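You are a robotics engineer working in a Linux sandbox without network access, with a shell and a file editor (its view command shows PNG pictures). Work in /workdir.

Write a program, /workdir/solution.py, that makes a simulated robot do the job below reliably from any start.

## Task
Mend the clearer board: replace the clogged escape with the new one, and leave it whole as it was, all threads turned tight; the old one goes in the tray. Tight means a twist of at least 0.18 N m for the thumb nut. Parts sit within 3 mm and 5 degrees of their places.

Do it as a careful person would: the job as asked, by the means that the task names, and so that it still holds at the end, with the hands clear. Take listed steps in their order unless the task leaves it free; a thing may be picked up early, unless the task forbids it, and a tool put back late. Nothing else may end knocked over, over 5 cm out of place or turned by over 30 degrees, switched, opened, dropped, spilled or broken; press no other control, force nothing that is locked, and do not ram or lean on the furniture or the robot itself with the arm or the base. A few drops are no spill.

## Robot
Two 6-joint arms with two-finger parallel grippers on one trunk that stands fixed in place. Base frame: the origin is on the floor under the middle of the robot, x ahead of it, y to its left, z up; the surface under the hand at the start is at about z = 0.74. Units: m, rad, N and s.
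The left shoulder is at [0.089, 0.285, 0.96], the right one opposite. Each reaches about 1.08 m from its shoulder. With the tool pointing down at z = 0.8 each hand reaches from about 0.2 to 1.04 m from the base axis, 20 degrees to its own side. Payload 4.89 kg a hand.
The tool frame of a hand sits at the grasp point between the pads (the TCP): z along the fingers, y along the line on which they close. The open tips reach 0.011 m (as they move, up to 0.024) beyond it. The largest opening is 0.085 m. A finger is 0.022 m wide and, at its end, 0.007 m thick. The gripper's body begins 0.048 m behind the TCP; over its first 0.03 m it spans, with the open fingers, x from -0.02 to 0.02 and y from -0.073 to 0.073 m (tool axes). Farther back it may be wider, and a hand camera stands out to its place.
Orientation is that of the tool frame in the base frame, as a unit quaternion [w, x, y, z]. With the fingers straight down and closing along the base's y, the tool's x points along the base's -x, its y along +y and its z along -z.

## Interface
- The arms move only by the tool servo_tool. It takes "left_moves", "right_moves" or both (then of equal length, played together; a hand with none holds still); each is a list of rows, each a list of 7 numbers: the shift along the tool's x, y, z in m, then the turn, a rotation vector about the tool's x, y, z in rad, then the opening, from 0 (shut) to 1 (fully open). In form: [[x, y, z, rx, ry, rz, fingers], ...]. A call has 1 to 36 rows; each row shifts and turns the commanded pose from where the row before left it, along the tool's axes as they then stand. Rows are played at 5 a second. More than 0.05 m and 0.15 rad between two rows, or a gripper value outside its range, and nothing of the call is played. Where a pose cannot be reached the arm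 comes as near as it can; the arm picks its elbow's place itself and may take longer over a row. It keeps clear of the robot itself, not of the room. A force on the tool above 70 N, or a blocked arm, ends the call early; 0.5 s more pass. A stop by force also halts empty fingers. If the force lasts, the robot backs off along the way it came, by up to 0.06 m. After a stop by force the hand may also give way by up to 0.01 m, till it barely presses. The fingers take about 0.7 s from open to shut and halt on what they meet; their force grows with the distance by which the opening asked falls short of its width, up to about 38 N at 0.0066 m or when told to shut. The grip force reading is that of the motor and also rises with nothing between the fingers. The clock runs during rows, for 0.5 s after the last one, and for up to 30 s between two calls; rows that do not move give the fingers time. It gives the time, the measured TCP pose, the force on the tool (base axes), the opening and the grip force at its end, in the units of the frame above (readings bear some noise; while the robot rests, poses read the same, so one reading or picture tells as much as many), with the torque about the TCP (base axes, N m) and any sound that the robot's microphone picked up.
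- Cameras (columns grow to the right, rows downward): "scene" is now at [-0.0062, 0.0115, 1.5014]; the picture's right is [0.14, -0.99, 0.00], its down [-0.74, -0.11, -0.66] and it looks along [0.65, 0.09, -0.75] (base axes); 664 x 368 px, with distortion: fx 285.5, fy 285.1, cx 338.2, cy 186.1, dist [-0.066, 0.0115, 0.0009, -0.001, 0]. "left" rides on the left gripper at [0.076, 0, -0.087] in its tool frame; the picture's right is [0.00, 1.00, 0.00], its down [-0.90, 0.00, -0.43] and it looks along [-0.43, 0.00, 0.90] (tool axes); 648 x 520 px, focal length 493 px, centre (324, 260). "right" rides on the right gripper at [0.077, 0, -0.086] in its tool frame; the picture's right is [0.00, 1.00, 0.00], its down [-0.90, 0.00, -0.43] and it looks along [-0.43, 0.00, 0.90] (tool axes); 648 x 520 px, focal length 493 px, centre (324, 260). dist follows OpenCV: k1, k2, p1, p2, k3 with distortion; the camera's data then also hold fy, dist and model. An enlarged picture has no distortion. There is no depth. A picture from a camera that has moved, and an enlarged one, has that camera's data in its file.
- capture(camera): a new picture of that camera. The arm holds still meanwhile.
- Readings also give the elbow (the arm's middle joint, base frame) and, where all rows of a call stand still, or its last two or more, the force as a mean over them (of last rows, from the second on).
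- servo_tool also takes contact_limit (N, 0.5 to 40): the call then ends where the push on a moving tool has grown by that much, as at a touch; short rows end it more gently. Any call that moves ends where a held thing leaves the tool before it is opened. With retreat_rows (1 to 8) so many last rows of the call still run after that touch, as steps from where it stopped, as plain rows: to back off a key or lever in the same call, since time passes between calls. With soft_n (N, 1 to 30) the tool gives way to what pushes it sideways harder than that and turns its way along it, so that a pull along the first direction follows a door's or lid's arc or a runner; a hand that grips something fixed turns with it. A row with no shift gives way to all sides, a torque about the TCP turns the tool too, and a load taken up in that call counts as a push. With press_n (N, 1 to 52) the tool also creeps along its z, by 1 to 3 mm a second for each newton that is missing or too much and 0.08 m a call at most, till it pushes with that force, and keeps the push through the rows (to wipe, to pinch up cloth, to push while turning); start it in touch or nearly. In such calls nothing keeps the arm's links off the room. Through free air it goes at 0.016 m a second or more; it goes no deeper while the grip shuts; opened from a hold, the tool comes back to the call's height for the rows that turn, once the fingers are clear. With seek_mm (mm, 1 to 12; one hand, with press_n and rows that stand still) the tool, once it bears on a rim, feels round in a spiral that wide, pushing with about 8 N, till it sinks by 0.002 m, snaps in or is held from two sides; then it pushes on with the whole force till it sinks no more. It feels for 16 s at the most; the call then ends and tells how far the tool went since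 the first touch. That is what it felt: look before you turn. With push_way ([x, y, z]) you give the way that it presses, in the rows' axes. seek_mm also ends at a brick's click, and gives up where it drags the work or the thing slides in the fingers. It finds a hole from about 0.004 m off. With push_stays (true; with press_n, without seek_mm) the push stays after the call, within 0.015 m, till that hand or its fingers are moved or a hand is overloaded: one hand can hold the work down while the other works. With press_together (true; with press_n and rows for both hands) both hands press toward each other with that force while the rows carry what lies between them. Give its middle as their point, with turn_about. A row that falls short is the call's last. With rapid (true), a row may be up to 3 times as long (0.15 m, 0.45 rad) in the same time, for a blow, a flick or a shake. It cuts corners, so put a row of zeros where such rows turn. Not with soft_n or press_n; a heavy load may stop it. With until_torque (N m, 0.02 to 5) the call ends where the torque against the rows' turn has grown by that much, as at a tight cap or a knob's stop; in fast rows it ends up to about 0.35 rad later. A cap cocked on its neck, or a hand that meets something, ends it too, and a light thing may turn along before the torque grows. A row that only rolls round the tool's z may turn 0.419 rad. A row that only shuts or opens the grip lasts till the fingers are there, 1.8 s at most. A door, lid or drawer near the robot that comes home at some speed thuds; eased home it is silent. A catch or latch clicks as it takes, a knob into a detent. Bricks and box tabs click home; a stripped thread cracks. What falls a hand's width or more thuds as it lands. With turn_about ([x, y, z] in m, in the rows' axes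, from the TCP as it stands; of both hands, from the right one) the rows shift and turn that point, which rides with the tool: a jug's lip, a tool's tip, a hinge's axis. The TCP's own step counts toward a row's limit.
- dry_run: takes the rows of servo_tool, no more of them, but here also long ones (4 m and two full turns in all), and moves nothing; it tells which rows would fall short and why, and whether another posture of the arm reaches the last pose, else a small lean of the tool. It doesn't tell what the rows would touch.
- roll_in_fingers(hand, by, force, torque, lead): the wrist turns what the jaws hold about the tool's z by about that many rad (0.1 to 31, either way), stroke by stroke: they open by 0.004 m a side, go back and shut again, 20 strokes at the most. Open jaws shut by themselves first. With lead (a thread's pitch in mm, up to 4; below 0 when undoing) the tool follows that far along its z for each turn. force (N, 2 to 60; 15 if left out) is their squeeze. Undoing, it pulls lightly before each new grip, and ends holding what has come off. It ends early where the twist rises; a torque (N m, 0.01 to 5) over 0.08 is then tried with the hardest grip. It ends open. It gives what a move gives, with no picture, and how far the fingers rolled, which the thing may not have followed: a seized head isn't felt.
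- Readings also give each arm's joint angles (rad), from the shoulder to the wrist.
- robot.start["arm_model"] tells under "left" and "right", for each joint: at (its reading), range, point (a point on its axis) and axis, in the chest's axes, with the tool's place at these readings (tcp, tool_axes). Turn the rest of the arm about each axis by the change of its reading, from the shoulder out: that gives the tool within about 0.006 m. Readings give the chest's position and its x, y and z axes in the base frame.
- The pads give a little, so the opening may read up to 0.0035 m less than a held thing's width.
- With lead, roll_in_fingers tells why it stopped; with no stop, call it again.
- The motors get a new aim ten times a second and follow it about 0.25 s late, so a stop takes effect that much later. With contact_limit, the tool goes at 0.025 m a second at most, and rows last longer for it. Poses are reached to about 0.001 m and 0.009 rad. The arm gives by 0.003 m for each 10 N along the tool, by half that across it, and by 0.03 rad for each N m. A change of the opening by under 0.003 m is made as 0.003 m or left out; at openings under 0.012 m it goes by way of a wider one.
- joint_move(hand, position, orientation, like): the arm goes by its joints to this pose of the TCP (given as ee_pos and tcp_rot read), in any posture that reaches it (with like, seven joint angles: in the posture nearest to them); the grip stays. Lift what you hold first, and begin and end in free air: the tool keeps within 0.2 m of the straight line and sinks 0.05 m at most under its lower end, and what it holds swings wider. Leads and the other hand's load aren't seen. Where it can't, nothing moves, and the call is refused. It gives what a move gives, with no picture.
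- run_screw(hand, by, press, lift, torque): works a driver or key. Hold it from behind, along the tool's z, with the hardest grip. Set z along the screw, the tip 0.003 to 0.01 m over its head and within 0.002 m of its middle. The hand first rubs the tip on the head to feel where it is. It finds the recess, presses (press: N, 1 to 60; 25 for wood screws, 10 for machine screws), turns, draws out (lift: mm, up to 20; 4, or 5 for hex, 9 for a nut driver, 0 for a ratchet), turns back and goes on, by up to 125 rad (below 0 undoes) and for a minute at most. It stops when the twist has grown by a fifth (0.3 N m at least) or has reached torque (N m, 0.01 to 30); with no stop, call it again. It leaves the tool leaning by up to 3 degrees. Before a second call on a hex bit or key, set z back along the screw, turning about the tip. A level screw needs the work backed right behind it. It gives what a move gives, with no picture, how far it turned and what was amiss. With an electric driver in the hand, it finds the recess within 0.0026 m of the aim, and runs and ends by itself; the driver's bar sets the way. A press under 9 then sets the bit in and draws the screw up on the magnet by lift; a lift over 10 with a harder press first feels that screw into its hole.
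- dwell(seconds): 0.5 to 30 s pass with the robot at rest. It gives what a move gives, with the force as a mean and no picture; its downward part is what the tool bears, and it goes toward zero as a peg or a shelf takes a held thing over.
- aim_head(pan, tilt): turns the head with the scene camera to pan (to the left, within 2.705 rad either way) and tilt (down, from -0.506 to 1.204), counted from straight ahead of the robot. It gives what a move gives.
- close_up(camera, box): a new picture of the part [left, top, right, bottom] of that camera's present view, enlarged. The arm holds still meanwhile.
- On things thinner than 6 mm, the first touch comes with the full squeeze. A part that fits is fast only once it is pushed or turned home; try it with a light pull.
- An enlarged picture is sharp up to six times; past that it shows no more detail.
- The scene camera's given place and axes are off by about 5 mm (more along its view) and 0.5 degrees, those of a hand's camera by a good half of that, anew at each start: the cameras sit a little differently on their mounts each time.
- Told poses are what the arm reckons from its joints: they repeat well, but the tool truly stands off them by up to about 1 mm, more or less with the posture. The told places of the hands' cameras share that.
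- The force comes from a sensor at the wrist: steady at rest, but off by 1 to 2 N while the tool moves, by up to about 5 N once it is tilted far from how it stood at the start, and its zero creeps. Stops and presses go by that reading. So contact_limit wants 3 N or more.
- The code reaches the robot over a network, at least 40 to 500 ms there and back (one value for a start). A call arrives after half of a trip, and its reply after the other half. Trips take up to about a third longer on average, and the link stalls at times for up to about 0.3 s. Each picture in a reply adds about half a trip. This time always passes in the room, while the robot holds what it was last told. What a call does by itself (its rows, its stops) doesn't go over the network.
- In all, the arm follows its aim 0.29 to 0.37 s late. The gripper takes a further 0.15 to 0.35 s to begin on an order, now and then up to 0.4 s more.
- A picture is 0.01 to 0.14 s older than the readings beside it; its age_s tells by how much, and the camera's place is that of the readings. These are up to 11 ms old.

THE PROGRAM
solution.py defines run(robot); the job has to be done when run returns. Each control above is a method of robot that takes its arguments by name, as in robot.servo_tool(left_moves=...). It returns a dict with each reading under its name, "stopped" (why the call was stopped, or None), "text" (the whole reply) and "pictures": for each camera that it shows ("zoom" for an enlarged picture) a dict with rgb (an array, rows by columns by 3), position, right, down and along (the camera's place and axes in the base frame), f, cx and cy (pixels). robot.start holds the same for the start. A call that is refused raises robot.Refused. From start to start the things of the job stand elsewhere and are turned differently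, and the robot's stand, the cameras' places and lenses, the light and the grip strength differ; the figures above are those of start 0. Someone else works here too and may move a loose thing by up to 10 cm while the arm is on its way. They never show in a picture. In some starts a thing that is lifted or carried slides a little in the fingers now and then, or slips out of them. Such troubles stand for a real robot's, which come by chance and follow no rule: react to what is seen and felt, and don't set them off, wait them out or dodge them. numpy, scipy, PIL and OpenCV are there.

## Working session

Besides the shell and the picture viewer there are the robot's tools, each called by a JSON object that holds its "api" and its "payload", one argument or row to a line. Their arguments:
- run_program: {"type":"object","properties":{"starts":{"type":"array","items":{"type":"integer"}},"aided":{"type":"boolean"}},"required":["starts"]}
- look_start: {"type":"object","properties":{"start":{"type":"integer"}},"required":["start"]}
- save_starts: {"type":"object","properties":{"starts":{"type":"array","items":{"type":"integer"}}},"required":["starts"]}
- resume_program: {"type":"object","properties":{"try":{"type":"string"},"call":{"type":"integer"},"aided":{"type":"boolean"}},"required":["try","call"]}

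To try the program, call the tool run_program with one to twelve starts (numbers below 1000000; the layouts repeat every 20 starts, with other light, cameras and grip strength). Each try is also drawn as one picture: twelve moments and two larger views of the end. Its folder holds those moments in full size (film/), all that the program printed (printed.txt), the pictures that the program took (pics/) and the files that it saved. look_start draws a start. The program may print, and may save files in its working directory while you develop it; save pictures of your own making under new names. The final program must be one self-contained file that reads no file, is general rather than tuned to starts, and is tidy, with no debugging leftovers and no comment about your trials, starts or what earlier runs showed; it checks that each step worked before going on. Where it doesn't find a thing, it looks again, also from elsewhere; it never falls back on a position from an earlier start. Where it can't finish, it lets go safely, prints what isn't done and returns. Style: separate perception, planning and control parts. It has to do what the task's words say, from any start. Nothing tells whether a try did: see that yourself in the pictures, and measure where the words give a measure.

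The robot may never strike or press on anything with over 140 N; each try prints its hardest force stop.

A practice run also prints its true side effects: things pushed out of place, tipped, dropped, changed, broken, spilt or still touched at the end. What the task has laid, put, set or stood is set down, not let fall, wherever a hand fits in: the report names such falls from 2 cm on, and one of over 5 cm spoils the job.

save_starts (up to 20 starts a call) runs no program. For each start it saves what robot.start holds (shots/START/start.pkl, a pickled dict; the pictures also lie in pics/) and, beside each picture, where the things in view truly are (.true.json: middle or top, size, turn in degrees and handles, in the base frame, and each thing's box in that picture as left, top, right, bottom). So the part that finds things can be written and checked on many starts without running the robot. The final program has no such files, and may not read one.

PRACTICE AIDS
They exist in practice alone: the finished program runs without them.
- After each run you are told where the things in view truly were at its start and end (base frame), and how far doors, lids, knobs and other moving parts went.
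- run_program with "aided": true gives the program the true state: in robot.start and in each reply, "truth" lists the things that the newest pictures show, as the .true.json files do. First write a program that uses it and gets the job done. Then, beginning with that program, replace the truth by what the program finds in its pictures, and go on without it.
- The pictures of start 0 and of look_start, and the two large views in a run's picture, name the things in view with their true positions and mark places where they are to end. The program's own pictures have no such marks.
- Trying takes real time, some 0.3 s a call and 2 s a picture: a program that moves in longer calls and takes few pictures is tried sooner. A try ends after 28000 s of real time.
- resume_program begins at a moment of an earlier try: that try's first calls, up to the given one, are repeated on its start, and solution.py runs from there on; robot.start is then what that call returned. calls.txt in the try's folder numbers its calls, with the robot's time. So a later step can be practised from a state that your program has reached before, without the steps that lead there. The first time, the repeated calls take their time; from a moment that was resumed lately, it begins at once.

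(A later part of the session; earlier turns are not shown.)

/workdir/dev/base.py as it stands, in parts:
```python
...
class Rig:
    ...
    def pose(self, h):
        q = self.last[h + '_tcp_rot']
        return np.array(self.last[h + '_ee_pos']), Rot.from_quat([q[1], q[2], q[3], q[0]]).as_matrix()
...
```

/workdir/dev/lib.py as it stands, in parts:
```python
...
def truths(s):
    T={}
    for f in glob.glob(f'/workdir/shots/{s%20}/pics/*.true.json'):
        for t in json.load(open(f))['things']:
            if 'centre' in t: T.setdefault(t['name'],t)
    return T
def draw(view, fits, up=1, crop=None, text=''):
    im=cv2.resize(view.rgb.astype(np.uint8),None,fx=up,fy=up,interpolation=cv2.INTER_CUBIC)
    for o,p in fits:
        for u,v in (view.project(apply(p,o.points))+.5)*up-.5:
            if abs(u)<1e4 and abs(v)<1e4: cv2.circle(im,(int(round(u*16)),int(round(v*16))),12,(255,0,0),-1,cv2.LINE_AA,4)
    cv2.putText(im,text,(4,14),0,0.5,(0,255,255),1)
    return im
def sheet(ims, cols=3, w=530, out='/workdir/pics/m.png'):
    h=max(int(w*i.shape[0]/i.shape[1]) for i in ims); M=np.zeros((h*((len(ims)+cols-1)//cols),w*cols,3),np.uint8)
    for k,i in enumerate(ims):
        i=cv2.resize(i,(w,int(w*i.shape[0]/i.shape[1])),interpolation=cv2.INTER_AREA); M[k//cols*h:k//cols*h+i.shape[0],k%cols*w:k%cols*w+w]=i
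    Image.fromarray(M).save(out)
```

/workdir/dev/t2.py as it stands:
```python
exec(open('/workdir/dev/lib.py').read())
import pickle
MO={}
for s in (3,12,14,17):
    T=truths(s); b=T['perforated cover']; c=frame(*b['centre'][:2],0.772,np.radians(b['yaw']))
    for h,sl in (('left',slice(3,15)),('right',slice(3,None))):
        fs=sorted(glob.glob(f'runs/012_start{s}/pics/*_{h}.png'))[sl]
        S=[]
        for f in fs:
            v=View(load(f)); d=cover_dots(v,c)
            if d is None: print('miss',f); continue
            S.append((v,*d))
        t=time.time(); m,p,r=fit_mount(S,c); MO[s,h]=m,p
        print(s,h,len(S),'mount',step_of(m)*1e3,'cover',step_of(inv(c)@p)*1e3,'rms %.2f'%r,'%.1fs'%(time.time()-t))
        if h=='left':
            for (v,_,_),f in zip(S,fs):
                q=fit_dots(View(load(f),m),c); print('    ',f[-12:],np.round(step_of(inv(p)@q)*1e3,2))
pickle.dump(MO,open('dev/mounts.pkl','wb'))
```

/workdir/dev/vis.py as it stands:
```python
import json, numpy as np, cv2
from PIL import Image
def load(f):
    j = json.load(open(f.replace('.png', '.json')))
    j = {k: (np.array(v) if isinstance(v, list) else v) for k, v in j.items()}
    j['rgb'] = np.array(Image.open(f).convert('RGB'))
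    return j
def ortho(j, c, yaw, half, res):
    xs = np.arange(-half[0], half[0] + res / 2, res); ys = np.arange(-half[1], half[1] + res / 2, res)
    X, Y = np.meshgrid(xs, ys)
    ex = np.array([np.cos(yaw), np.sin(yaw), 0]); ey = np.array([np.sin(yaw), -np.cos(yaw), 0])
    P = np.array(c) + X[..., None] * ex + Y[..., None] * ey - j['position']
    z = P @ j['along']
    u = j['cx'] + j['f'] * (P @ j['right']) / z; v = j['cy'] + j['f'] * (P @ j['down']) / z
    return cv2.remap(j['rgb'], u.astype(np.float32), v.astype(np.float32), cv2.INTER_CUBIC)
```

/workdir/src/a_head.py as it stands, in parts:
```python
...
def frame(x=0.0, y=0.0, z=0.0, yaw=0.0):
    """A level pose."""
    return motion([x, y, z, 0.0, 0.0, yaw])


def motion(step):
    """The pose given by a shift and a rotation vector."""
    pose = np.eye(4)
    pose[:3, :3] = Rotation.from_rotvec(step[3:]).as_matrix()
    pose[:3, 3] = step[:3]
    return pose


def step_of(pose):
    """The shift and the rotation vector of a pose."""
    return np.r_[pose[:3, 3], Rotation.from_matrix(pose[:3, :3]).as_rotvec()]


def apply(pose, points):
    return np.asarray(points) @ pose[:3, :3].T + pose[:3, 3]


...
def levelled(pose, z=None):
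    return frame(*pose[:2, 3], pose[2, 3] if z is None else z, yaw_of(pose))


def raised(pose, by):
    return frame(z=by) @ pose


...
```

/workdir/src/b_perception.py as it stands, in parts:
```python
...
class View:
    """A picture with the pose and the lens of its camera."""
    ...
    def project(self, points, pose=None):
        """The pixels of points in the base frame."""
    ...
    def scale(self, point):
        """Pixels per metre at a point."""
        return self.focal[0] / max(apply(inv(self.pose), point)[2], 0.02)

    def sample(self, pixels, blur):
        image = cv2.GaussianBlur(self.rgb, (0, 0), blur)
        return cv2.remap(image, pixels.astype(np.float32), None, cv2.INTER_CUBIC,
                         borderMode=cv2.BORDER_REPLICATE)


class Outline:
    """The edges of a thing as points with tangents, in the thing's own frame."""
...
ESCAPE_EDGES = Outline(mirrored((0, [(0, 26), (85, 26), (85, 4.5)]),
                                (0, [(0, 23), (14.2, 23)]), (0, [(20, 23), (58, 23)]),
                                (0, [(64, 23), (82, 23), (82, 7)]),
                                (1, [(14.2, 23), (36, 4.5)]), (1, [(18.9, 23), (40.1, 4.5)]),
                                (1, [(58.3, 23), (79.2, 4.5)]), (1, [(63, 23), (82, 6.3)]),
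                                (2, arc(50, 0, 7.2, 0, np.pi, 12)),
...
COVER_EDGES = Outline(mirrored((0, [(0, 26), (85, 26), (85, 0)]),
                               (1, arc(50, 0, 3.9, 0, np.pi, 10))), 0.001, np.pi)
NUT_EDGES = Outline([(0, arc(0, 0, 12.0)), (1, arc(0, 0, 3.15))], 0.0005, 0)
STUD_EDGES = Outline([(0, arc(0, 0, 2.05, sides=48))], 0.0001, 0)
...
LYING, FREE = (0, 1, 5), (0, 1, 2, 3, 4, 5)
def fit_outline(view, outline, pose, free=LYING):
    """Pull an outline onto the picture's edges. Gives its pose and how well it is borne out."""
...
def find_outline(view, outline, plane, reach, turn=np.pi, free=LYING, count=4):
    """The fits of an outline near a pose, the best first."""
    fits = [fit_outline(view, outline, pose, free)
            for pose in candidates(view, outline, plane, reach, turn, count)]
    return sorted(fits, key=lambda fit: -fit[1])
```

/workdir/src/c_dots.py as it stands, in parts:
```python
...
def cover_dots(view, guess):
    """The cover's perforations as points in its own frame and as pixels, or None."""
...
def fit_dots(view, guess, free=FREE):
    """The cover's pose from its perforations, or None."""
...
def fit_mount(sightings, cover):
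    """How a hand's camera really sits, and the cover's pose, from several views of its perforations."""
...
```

```bash
cd /workdir && python3 - <<'E'
s=open('dev/t2.py').read()
s=s.replace("            S.append((v,*d))","            S.append((v,*d)); keep.append(f)").replace("        S=[]","        S=[]; keep=[]").replace("in zip(S,fs):","in zip(S,keep):")
s=s.replace("q=fit_dots(View(load(f),m),c); print('    ',f[-12:],np.round(step_of(inv(p)@q)*1e3,2))","q=fit_dots(View(load(f),m),c); s==12 and print('    ',f[-12:],np.round(step_of(inv(p)@q)*1e3,2))")
open('dev/t2.py','w').write(s)
E
python3 dev/t2.py
cat > dev/t3.py <<'E'
exec(open('/workdir/dev/lib.py').read())
import pickle
MO=pickle.load(open('dev/mounts.pkl','rb')); ims=[]
for s in (3,12,14,17):
    T=truths(s); m,c=MO[s,'left']; n=T['new escape']; e=frame(*n['centre'][:2],c[2,3]-0.016,np.radians(n['yaw']))
    fs=sorted(glob.glob(f'runs/012_start{s}/pics/*_left.png'))
    for f in fs[1:3]:
        v=View(load(f),m); t=time.time(); F=find_outline(v,ESCAPE_EDGES,e@frame(.01,.02,0,.5),0.12)
        p,q=fit_outline(v,ESCAPE_EDGES,F[0][0],FREE)
        print(s,'esc',[round(x[1],2) for x in F],np.round(step_of(inv(e)@F[0][0])*1e3,1),'free',round(q,2),np.round(step_of(inv(F[0][0])@p)*1e3,1),'%.1fs'%(time.time()-t))
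    ims.append(draw(v,[(ESCAPE_EDGES,p)],2))
    for f in [fs[3],fs[4],fs[-1],sorted(glob.glob(f'runs/012_start{s}/pics/*_zoom.png'))[-1]]:
        v=View(load(f),m); t=time.time(); F=find_outline(v,NUT_EDGES,raised(c,0.015),0.12,count=6)
        print(s,'nut',f[-12:],' '.join('%.2f(%.2f %.2f)'%(q,*(inv(c)@p)[:2,3]*1e3) for p,q in F),'%.1fs'%(time.time()-t))
    v=View(load(fs[3]),m); F=find_outline(v,BOARD_EDGES,raised(c,-0.008),0.03,0.1); print(s,'board',F[0][1],np.round(step_of(inv(c)@F[0][0])*1e3,1))
    m,c=MO[s,'right']; n=T['tray']; e=frame(*n['centre'][:2],c[2,3],np.radians(n['yaw']+90))
    for f in sorted(glob.glob(f'runs/012_start{s}/pics/*_right.png'))[1:3]:
        v=View(load(f),m); F=find_outline(v,TRAY_EDGES,e@frame(.01,.02,0,.2),0.12)
        print(s,'tray',' '.join('%.2f(%.1f %.1f)'%(q,*(inv(e)@p)[:2,3]*1e3) for p,q in F))
        ims.append(draw(v,[(TRAY_EDGES,F[0][0])],1))
sheet(ims)
E
python3 dev/t3.py
```

```text
miss runs/012_start3/pics/018_left.png
3 left 11 mount [-1.3544  1.4153  2.4184 -0.3817  1.8002  3.6785] cover [ 0.3455  1.7681  0.607   0.      0.     -6.4094] rms 0.33 0.1s
3 right 4 mount [ 0.1321  1.6213 -0.0421 -1.3663 -0.9757  1.8976] cover [ 1.8342  1.2788  1.4729  0.      0.     -7.9179] rms 0.24 0.0s
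12 left 12 mount [ 2.0794 -0.4614  2.0904 -2.9417 -1.7105  1.0432] cover [ 0.9415  0.554   1.1896  0.      0.     -6.2485] rms 0.42 0.0s
     014_left.png [ 0.    0.03 -0.06  1.59  1.36  0.18]
     017_left.png [ 0.05 -0.    0.01  1.36  1.23  0.48]
     020_left.png [-0.   -0.14  0.21  0.92  2.07  0.53]
     022_left.png [0.09 0.   0.04 0.9  1.38 0.42]
     025_left.png [-0.13  0.26  0.19 -0.57  2.56  0.57]
     027_left.png [-0.19 -0.12  0.04 -1.5   3.34  0.29]
     030_left.png [ 0.07  0.11 -0.07 -0.46  2.06  0.57]
     032_left.png [-0.02  0.16 -0.06  1.31  1.6   0.25]
     035_left.png [ 0.12 -0.24 -0.25 -0.07  1.58  0.8 ]
     037_left.png [0.14 0.03 0.23 0.41 1.14 0.1 ]
     039_left.png [-0.11 -0.06  0.02  0.84  1.47 -0.07]
     042_left.png [ 0.25  0.03 -0.09  1.38  1.66  0.85]
miss runs/012_start12/pics/106_right.png
12 right 3 mount [ 2.1079  1.5466  1.4553  0.8721  3.397  -3.5213] cover [ 1.9748 -0.6832  0.4112  0.      0.     -0.307 ] rms 0.21 0.0s
14 left 12 mount [-1.0696  0.0504 -5.2027 -0.6565  4.0037 -4.4072] cover [1.1016 0.1381 1.3443 0.     0.     9.8482] rms 0.39 0.1s
14 right 4 mount [ 1.3405 -1.9284 -0.2901  0.6047  0.1314  9.6418] cover [ 1.0826 -1.1702 -1.5477  0.      0.     -3.6826] rms 0.27 0.0s
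17 left 12 mount [ 2.8095 -0.6379 -2.2216 -3.275  -8.5873  6.0847] cover [ 1.562   0.3357  1.0793  0.      0.     -8.3532] rms 0.31 0.0s
17 right 4 mount [ 1.3329 -3.998   5.2988  0.4696 -1.7493 -0.6594] cover [ 1.4367 -0.7423 -2.0036  0.      0.     -6.5796] rms 0.22 0.0s
3 esc [np.float64(0.95), np.float64(0.43), np.float64(0.2), np.float64(0.12)] [1.3 0.7 0.  0.  0.  6.4] free 0.95 [ 0.2  0.  -0.3  4.4  5.   0.6] 1.0s
3 esc [np.float64(0.86), np.float64(0.26), np.float64(0.24), np.float64(0.11)] [1.3 0.4 0.  0.  0.  6.3] free 0.89 [ 0.3 -0.  -0.5  1.   2.7  0.1] 1.0s
3 nut 014_left.png 0.93(-49.91 -0.04) 0.93(-49.91 -0.04) 0.93(-49.91 -0.04) 0.92(49.90 -0.06) 0.90(49.90 -0.06) 0.90(49.90 -0.06) 0.1s
3 nut 016_left.png 0.89(49.89 0.10) 0.89(49.89 0.09) 0.89(49.89 0.10) 0.83(-50.04 0.08) 0.83(-50.04 0.08) 0.83(-50.04 0.08) 0.1s
3 nut 042_left.png 0.60(-49.97 -0.12) 0.58(-49.96 -0.12) 0.58(-49.97 -0.13) 0.58(-49.97 -0.12) 0.57(-49.96 -0.12) 0.42(49.73 -0.00) 0.1s
3 nut 043_zoom.png 0.44(-49.91 0.38) 0.38(-49.84 -0.04) 0.17(-48.94 -0.32) 0.14(-50.96 -0.27) 0.08(-49.72 -1.50) 0.06(-50.83 -1.08) 0.2s
3 board 0.48976608187134507 [ 3.  -0.8 -8.   0.   0.   0.2]
3 tray 0.83(1.8 -1.0) 0.73(-0.2 -1.6) 0.68(-12.6 -0.8) 0.36(10.3 -1.1)
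3 tray 0.91(1.8 -3.2) 0.45(-2.9 -3.0) 0.41(-14.3 -2.9) 0.41(8.4 -3.7)
12 esc [np.float64(0.78), np.float64(0.31), np.float64(0.28), np.float64(0.26)] [-0.  -0.7  0.   0.   0.  -7.1] free 0.91 [-0.  -0.1 -0.8  7.2 -1.8  0.3] 1.1s
12 esc [np.float64(0.76), np.float64(0.38), np.float64(0.24), np.float64(0.2)] [-0.4 -1.   0.   0.   0.  -6.6] free 0.96 [ 0.3  0.  -0.7 -2.3 -0.4  0. ] 1.1s
12 nut 014_left.png 0.99(-49.94 -0.02) 0.99(-49.94 -0.02) 0.99(-49.94 -0.02) 0.93(49.98 -0.05) 0.93(49.98 -0.05) 0.93(49.98 -0.04) 0.2s
12 nut 017_left.png 0.69(-49.85 0.00) 0.68(-49.85 -0.01) 0.68(-49.85 -0.00) 0.49(50.09 -0.20) 0.47(50.09 -0.20) 0.11(49.70 -1.50) 0.2s
12 nut 044_left.png 0.57(-49.64 -0.52) 0.56(-49.63 -0.51) 0.54(-49.62 -0.51) 0.42(-50.38 -0.20) 0.22(-49.80 -1.91) 0.19(17.36 2.67) 0.2s
12 nut 045_zoom.png 0.47(-49.72 -0.62) 0.42(-49.79 -0.08) 0.17(-48.73 -0.66) 0.17(-50.74 -0.66) 0.08(-50.13 -1.84) 0.00(-49.82 -6.19) 0.2s
12 board 0.48976608187134507 [ 0.  -0.9 -8.   0.   0.  -0.8]
12 tray 0.78(0.3 -2.5) 0.58(-1.8 -1.3) 0.57(5.9 -2.7) 0.55(-16.8 -3.0)
12 tray 0.65(0.8 0.8) 0.64(1.8 -2.7) 0.55(-1.6 -2.7) 0.42(-14.3 -3.2)
14 esc [np.float64(0.97), np.float64(0.33), np.float64(0.27), np.float64(0.22)] [-0.1 -1.8  0.   0.   0.  -1.5] free 0.98 [ 0.2  0.  -0.4 -1.8  4.3  0.2] 1.1s
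14 esc [np.float64(0.74), np.float64(0.35), np.float64(0.3), np.float64(0.23)] [-0.  -1.5  0.   0.   0.  -1.6] free 0.94 [ 0.3 -0.  -0.6  1.8  1.   0.1] 1.1s
14 nut 014_left.png 0.93(49.91 -0.08) 0.93(-49.90 -0.06) 0.93(-49.90 -0.06) 0.93(49.91 -0.08) 0.93(49.91 -0.08) 0.93(-49.90 -0.06) 0.1s
14 nut 016_left.png 0.64(49.76 0.03) 0.64(49.76 0.03) 0.62(49.76 0.03) 0.61(-50.09 -0.03) 0.61(-50.09 -0.03) 0.60(-50.10 -0.04) 0.2s
14 nut 043_left.png 0.74(49.76 0.36) 0.54(-50.06 0.07) 0.50(-50.10 0.07) 0.50(-50.11 0.07) 0.23(48.53 0.56) 0.22(-50.28 -1.36) 0.2s
14 nut 044_zoom.png 0.40(-50.05 -0.08) 0.38(-50.17 0.53) 0.11(-49.01 -0.21) 0.08(-50.45 -1.31) 0.08(-49.10 -0.82) 0.00(-49.98 -5.61) 0.2s
14 board 0.5043859649122807 [ 3.  -1.  -8.   0.   0.   0.5]
14 tray 0.75(-3.4 -0.0) 0.65(-2.5 -2.2) 0.58(-1.3 -0.8) 0.55(-16.4 -0.6)
14 tray 0.96(-2.3 -1.2) 0.58(-7.3 -1.7) 0.56(12.3 -3.5) 0.44(3.8 -2.9)
17 esc [np.float64(0.97), np.float64(0.43), np.float64(0.39), np.float64(0.25)] [0.8 1.8 0.  0.  0.  5.3] free 0.98 [-0.2  0.1 -0.8  0.2  0.2  0.3] 1.0s
17 esc [np.float64(0.89), np.float64(0.36), np.float64(0.27), np.float64(0.26)] [0.9 1.6 0.  0.  0.  6.2] free 0.95 [-0.2  0.  -0.6  0.   1.1 -0.1] 1.1s
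17 nut 014_left.png 0.93(-49.82 -0.23) 0.93(-49.82 -0.23) 0.92(49.96 -0.18) 0.92(-49.83 -0.23) 0.92(49.96 -0.18) 0.92(49.96 -0.18) 0.2s
17 nut 017_left.png 0.92(49.70 -0.21) 0.92(49.70 -0.22) 0.90(-50.12 -0.22) 0.90(49.70 -0.22) 0.88(-50.12 -0.23) 0.19(-48.87 -0.46) 0.2s
17 nut 044_left.png 0.65(-50.08 -0.25) 0.64(-50.09 -0.26) 0.51(49.53 -0.06) 0.28(-50.84 -1.45) 0.28(-48.81 -0.61) 0.05(48.00 -0.47) 0.2s
17 nut 045_zoom.png 0.44(-50.04 0.21) 0.39(-50.18 0.15) 0.39(-50.43 0.31) 0.19(-49.08 -0.46) 0.08(-50.61 -1.54) 0.06(-50.29 -5.95) 0.2s
17 board 0.49707602339181295 [-3.  -0.9 -8.   0.   0.   0.1]
17 tray 0.78(-3.1 -1.7) 0.68(-2.1 1.9) 0.52(-16.0 -1.7) 0.39(4.4 -1.6)
17 tray 0.80(-1.1 -2.0) 0.58(1.0 -4.1) 0.47(13.3 -4.1) 0.45(-15.2 -3.3)
```

View /workdir/pics/m.png

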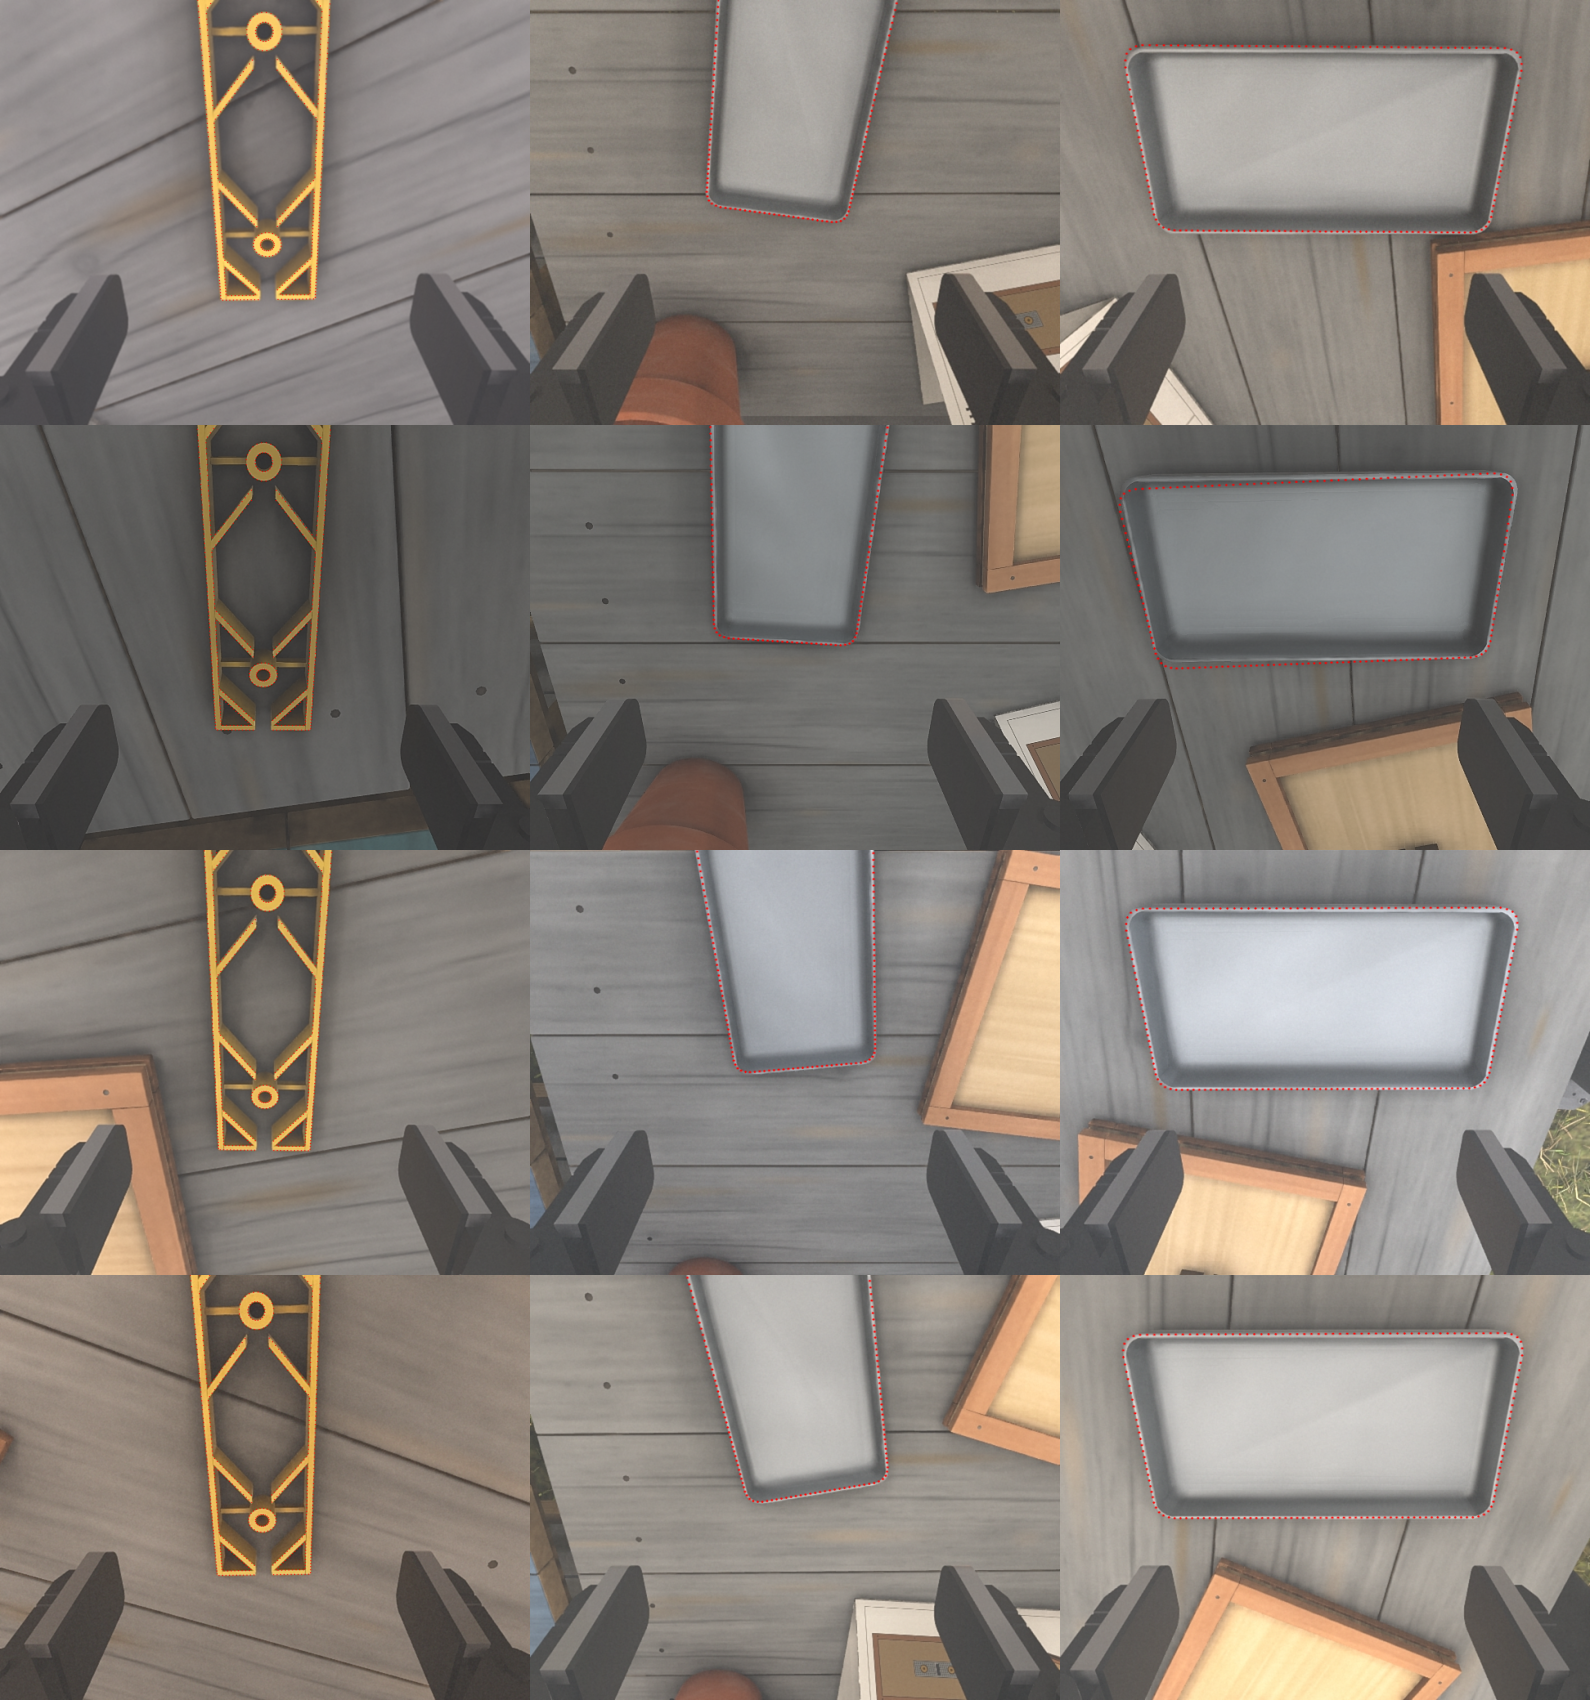

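```bash
cd /workdir && cat > dev/t4.py <<'E'
exec(open('/workdir/dev/lib.py').read())
import pickle
MO=pickle.load(open('dev/mounts.pkl','rb')); ims=[]
BORE=Outline([(0, arc(0,0,3.15,sides=72))],0.0002,0)
for s in (3,12,14,17):
    m,c=MO[s,'left']
    fs=sorted(glob.glob(f'runs/012_start{s}/pics/*_left.png'))
    S=[]
    for f in fs[3:15]:
        v=View(load(f)); d=cover_dots(v,c)
        if d is not None: S.append((v,*d))
    def misfit(x):
        return np.concatenate([(v.project(apply(c@motion(x[6:12]),P*[1+x[12],1+x[13],1]), v.told@m@motion(x[:6]))-px).ravel() for v,P,px in S])
    r=least_squares(misfit,np.zeros(14),x_scale=1e-3); print(s,np.round(r.x*1e3,2),np.sqrt(np.mean(r.fun**2)))
    v=View(load(sorted(glob.glob(f'runs/012_start{s}/pics/*_zoom.png'))[-1]),m)
    p,q=fit_outline(v,BORE,c@frame(-0.05,0,0.015)); print(q,(inv(c)@p)[:3,3]*1e3)
    a=np.radians(np.arange(0,360,0.25)); rr=np.r_[np.arange(2.6,3.8,0.02),np.arange(11,13.6,0.02)]/1e3
    P=np.dstack([rr[:,None]*np.cos(a),rr[:,None]*np.sin(a),0*rr[:,None]*a])
    im=v.sample(v.project(apply(p,P)),0.5).clip(0,255).astype(np.uint8).copy()
    for r_ in (3,3.5,11.5,12,12.5,13): 
        k=np.argmin(abs(rr*1e3-r_)); im[k,::6]=(255,0,0); cv2.putText(im,str(r_),(0,int(k)),0,0.4,(0,255,255))
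    ims.append(im)
sheet(ims,1,1440)
E
python3 dev/t4.py
```

```text
3 [ 0.11 -0.3  -0.84 -1.76 -0.68  0.57 -0.   -0.01 -0.    0.92 -0.87 -0.89  4.76  4.71] 0.32403201790204156
0.4444444444444444 [-50.1568   0.0923  15.    ]
12 [-0.32  0.03 -0.04  0.15  1.78 -1.34  0.01  0.    0.01  0.34  2.04  2.15  0.22  1.17] 0.408150547822885
0.3888888888888889 [-49.9171  -0.2443  15.    ]
14 [ 0.23 -0.05 -0.09 -0.23 -1.23  0.74 -0.01 -0.01 -0.01 -0.12 -1.92 -1.42  0.35  1.06] 0.3820142438248121
0.375 [-49.8779   0.0245  15.    ]
17 [-0.01  0.17  0.49  0.97  0.06  0.22 -0.    0.   -0.    0.22  0.58 -0.08 -2.78 -2.03] 0.3074002895908144
0.5138888888888888 [-49.8574  -0.0348  15.    ]
```

View /workdir/pics/m.png

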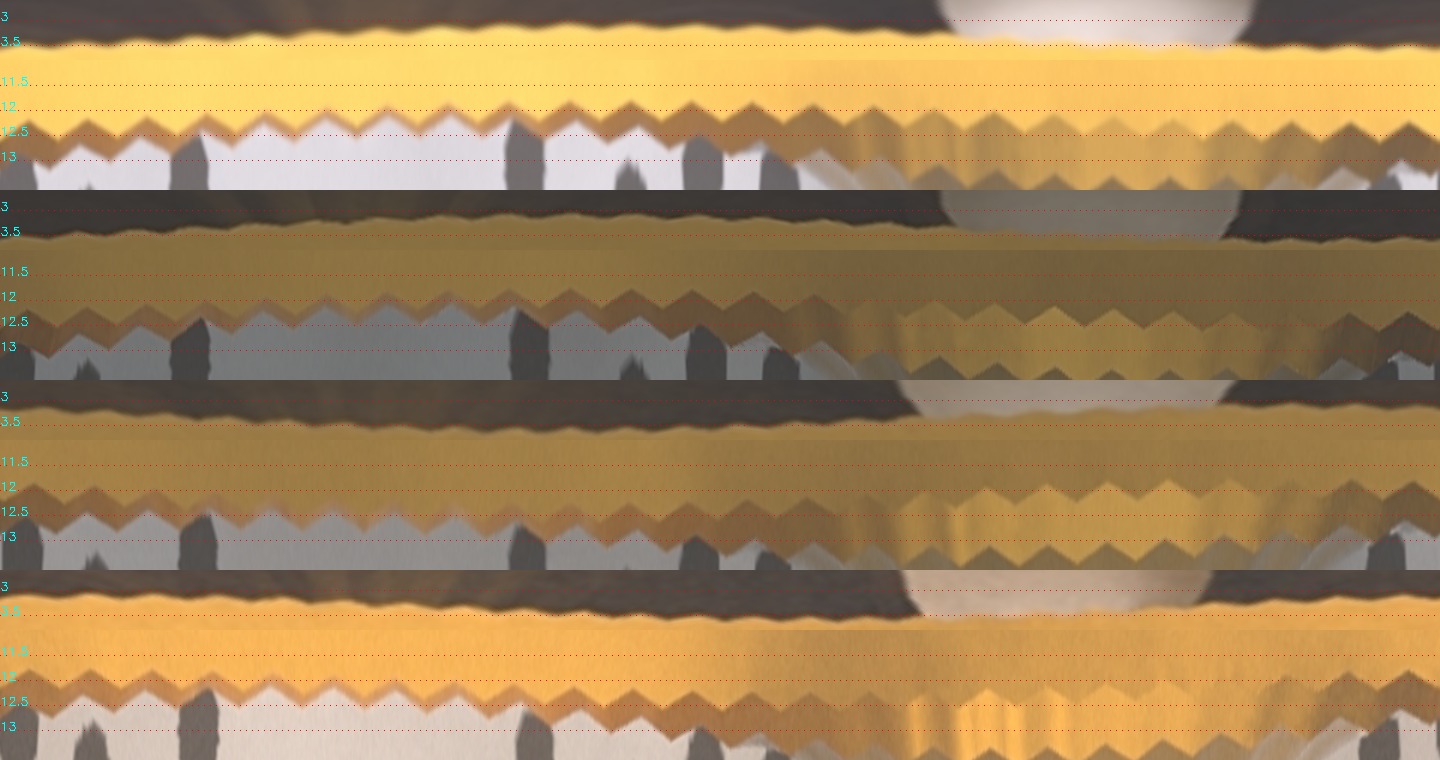

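```bash
cd /workdir && sed -i 's/arc(0, 0, 12.0)), (1, arc(0, 0, 3.15))/arc(0, 0, 12.25)), (1, arc(0, 0, 3.35))/' src/b_perception.py && cat > dev/t5.py <<'E'
exec(open('/workdir/dev/lib.py').read())
import pickle
ims=[]
def under(v,z,px=None):
    px=v.size/2 if px is None else px
    d=v.pose[:3,:3]@np.r_[(px-v.centre)/v.focal,1]; o=v.pose[:3,3]; return o+d*(z-o[2])/d[2]
for f in ['005_start0/pics/071','005_start0/pics/130','006_start0/pics/161','006_start0/pics/186','006_start0/pics/189','006_start0/pics/190','007_start0/pics/208']:
    v=View(load('runs/'+f+'_zoom.png')); t=time.time(); F=find_outline(v,STUD_EDGES,frame(*under(v,0.782)),0.009)
    p,q=fit_outline(v,STUD_EDGES,F[0][0],(0,1,2))
    print(f,v.scale(p[:3,3]).round(),[round(float(x[1]),2) for x in F],'free z',round(q,2),step_of(inv(F[0][0])@p)[:3]*1e3,'%.1fs'%(time.time()-t)); ims.append(draw(v,[(STUD_EDGES,F[0][0])]))
yb=np.radians(-74)
for f,o,z in [('006_start0/pics/157_right',ESCAPE_EDGES,.77),('006_start0/pics/160_right',ESCAPE_EDGES,.77),('006_start0/pics/163_right',ESCAPE_EDGES,.77),('006_start0/pics/179_right',ESCAPE_EDGES,.76),('007_start0/pics/207_left',ESCAPE_EDGES,.77),
   ('006_start0/pics/168_right',ESCAPE_EDGES,None),('006_start0/pics/196_left',ESCAPE_EDGES,None),('006_start0/pics/199_left',ESCAPE_EDGES,None),('006_start0/pics/145_left',COVER_EDGES,.756),('007_start0/pics/227_left',NUT_EDGES,None),('006_start0/pics/183_left',NUT_EDGES,.769)]:
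    v=View(load('runs/'+f+'.png'))
    if z is None: 
        z=v.pose[2,3]-0.087-(0.007 if o is ESCAPE_EDGES else 0.012); c=under(v,z,np.array([324,350])); reach=0.02
    else: c=under(v,z,np.array([324,200])); reach=0.17 if o is NUT_EDGES else 0.06
    F=find_outline(v,o,frame(*c),reach,count=8); p,q=fit_outline(v,o,F[0][0],FREE)
    print(f,[round(float(x[1]),2) for x in F],'free',round(q,2),np.round(step_of(inv(F[0][0])@p)*1e3,1)); ims.append(draw(v,[(o,p)],2))
sheet(ims,5,330)
E
python3 dev/t5.py
```

```text
005_start0/pics/071 16381.0 [1.0, 1.0, 0.48, 0.33] free z 1.0 [-0.762  -0.2462  1.6244] 0.1s
005_start0/pics/130 18266.0 [1.0, 1.0, 0.44, 0.42] free z 1.0 [-0.5582 -0.7111  1.4401] 0.1s
006_start0/pics/161 17280.0 [0.54, 0.54, 0.5, 0.5] free z 1.0 [ 3.1516  4.2086 -8.7955] 0.1s
006_start0/pics/186 18277.0 [1.0, 1.0, 1.0, 0.42] free z 1.0 [-0.5956 -0.7643  1.5325] 0.1s
006_start0/pics/189 21298.0 [1.0, 1.0, 0.46, 0.27] free z 1.0 [-0.0889  0.2225  1.5384] 0.1s
006_start0/pics/190 16101.0 [1.0, 1.0, 1.0, 1.0] free z 1.0 [-0.3058  0.9655  1.1739] 0.1s
007_start0/pics/208 18287.0 [0.98, 0.98, 0.98, 0.96] free z 1.0 [-0.8213 -1.0688  2.1379] 0.1s
006_start0/pics/157_right [0.39, 0.33, 0.32, 0.28, 0.28, 0.25, 0.23, 0.23] free 0.31 [  0.8   0.1  -0.7 -83.5  32.1  14.7]
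006_start0/pics/160_right [0.4, 0.34, 0.34, 0.3, 0.28, 0.28, 0.26, 0.24] free 0.4 [-0.2  0.6 -1.2 47.3  5.3  2. ]
006_start0/pics/163_right [0.33, 0.31, 0.3, 0.28, 0.28, 0.25, 0.25, 0.2] free 0.38 [-0.  -0.1 -1.  -4.9 -8.4  2.8]
006_start0/pics/179_right [0.44, 0.42, 0.32, 0.31, 0.23, 0.2, 0.19, 0.19] free 0.32 [  0.1   0.6  -5.4  -4.  -61.   -1.6]
007_start0/pics/207_left [0.4, 0.38, 0.37, 0.34, 0.33, 0.31, 0.31, 0.27] free 0.46 [ -0.9   0.2   1.2  27.8 -14.4 -12.6]
006_start0/pics/168_right [0.3, 0.3, 0.24, 0.24, 0.21, 0.19, 0.17, 0.14] free 0.32 [ 0.  -0.1 -0.7 29.3  3.8  0. ]
006_start0/pics/196_left [0.36, 0.35, 0.35, 0.29, 0.28, 0.21, 0.15, 0.14] free 0.4 [ -0.8  -0.8   1.6  41.7  14.6 -11. ]
006_start0/pics/199_left [0.39, 0.32, 0.29, 0.25, 0.22, 0.21, 0.19, 0.17] free 0.58 [-1.   0.1  2.2 -8.2 27.1 15.2]
006_start0/pics/145_left [0.62, 0.4, 0.25, 0.17, 0.17, 0.15, 0.15, 0.1] free 0.65 [-0.3 -0.3  1.2 14.7  5.3  1.1]
007_start0/pics/227_left [0.42, 0.39, 0.36, 0.36, 0.36, 0.36, 0.31, 0.04] free 0.4 [ 1.4  0.4 -1.8 86.8 -5.2 -0.3]
006_start0/pics/183_left [1.0, 1.0, 0.99, 0.99, 0.71, 0.69, 0.53, 0.42] free 1.0 [ -0.5  -2.9   4.8  15.6 -11.2  -0. ]
```

View /workdir/pics/m.png

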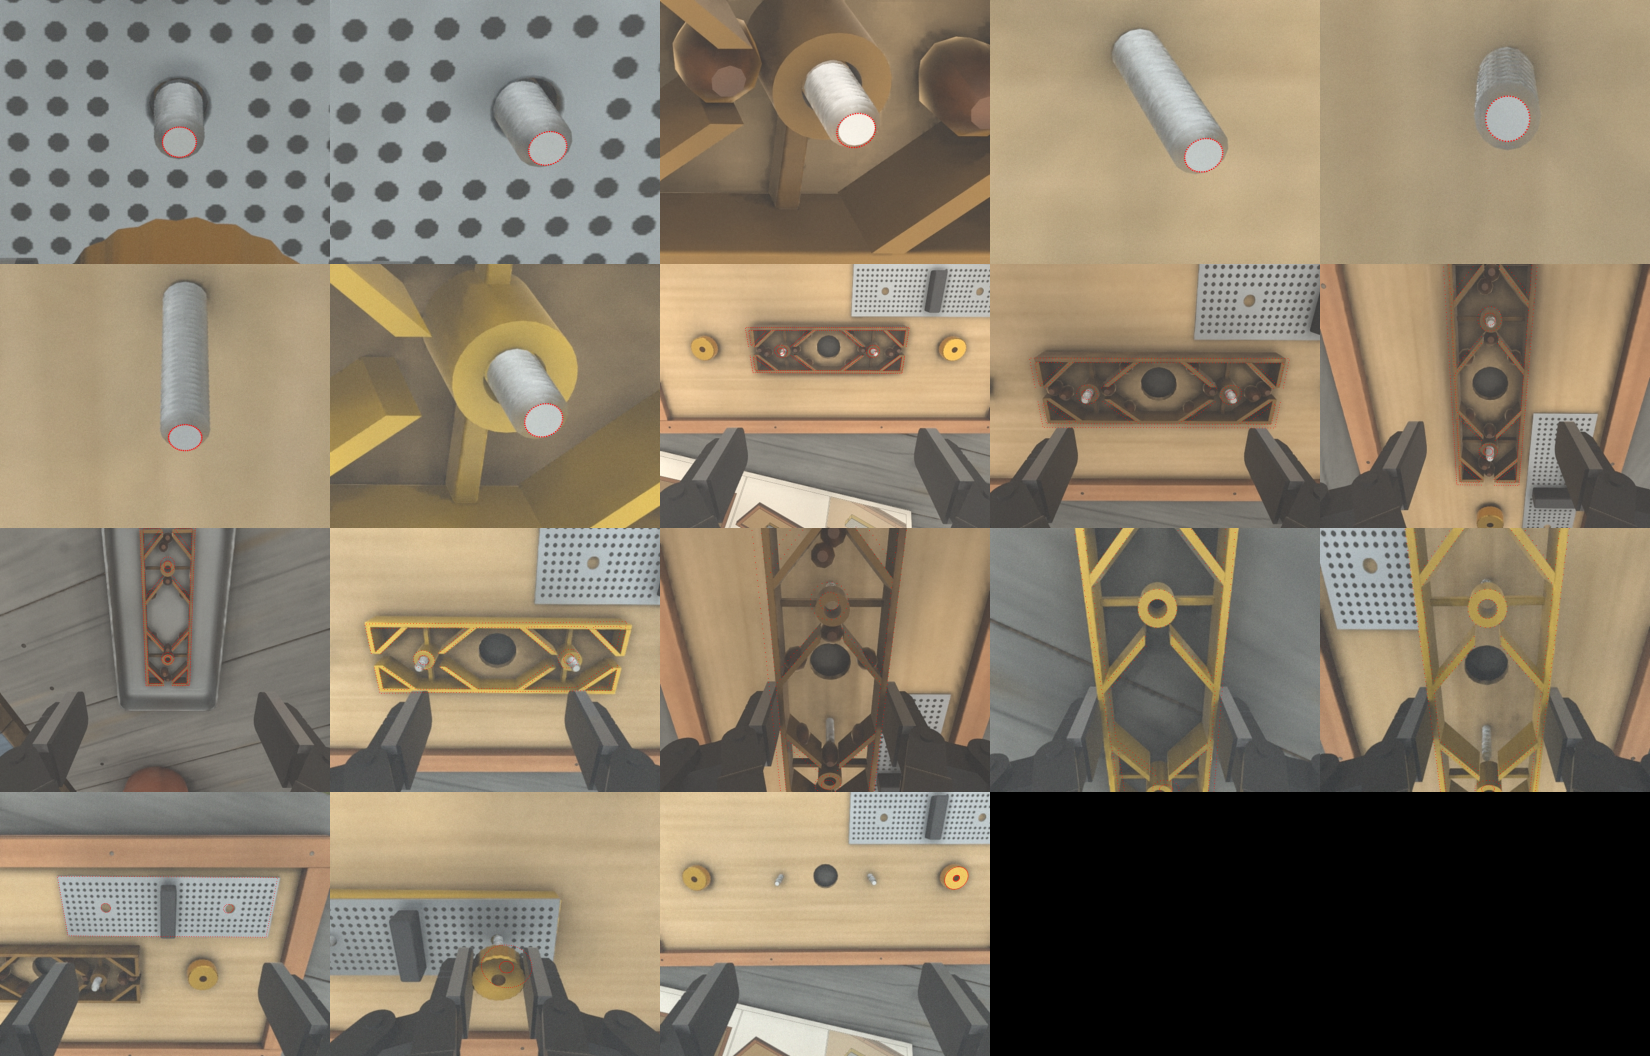

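```bash
cd /workdir && grep -h -o "stop: [a-zA-Z][^\[]*" runs/*/printed.txt | sed 's/[0-9.]\+/N/g' | sort | uniq -c | sort -rn | head; python3 - <<'E'
exec(open('/workdir/dev/lib.py').read())
import pickle
MO=pickle.load(open('dev/mounts.pkl','rb'))
# views: 0 high,1 yaw0,2 +1.5,3 low,4 -1.5,5 -2.6,6 -1.5,7..10 tilts,11 nut
for s in (3,12,14,17):
    m,c=MO[s,'left']; fs=sorted(glob.glob(f'runs/012_start{s}/pics/*_left.png'))[3:]
    print(len(fs),end=' ')
    D=[]
    for f in fs:
        v=View(load(f)); d=cover_dots(v,c); D.append(None if d is None else (v,*d))
    for sub in ([0,2,3,4,8,9,10,11],[0,2,3,4,8,10],[0,2,3,4,9,11],[0,2,3,4,9,10]):
        S=[D[k] for k in sub if D[k]]
        m2,c2,r=fit_mount(S,levelled(c,0.772)); print(np.round(step_of(inv(m)@m2)*1e3,1),np.round((c2-c)[2,3]*1e3,1),end=' | ')
    print()
E
```

```text
     19 stop: None 
      5 stop: stopped in row N (left hand): the force on the tool changed by as much as was asked; the commanded pose now li 
      2 stop: the twist at the wrist rose to the torque asked for 
      2 stop: stopped in row N (left hand): the torque grew by the amount asked; the commanded pose is now the measured one 
      2 stop: stopped in row N (left hand): the force on the tool changed by as much as was asked; the commanded pose now lies on the row's line, as far along as the tool got 
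      1 stop: stopped in row N (right hand): the force on the tool changed by as much as was asked; the commanded pose now l 
      1 stop: stopped in row N (left hand): the force on the tool changed by as much as was asked; the commanded pose now l 
13 [-0.   0.   0.  -0.   1.3 -1.5] 0.0 | [-0.2  0.  -0.  -0.   2.1 -2.5] 0.1 | [-0.1  0.   0.   0.1  1.5 -1.7] -0.0 | [-0.4  0.1  0.   0.4  3.3 -4.4] -0.0 | 
13 [ 0.1  0.2  0.   0.6 -1.1  1. ] 0.0 | [ 0.3  0.3 -0.2  0.6 -2.2  3.1] 0.2 | [-0.  -0.1  0.3  0.2 -0.3  0.1] -0.2 | [ 0.3  0.   0.2  0.3 -2.   2.6] -0.0 | 
13 [-0.2 -0.  -0.  -0.2  1.7 -2.2] -0.0 | [-0.6 -0.1  0.  -0.5  3.9 -5.1] -0.1 | [ 0.6 -0.  -0.1 -0.3 -3.   3.7] -0.1 | [-0.4  0.1 -0.   0.1  2.5 -3.8] -0.1 | 
13 [-0.3  0.  -0.  -0.2  1.6 -2. ] 0.0 | [-0.3 -0.   0.1 -0.4  1.6 -2. ] -0.1 | [-0.3  0.1 -0.2 -0.3  1.7 -2.3] 0.2 | [-0.2  0.1 -0.1 -0.3  1.4 -1.7] 0.1 | 
```

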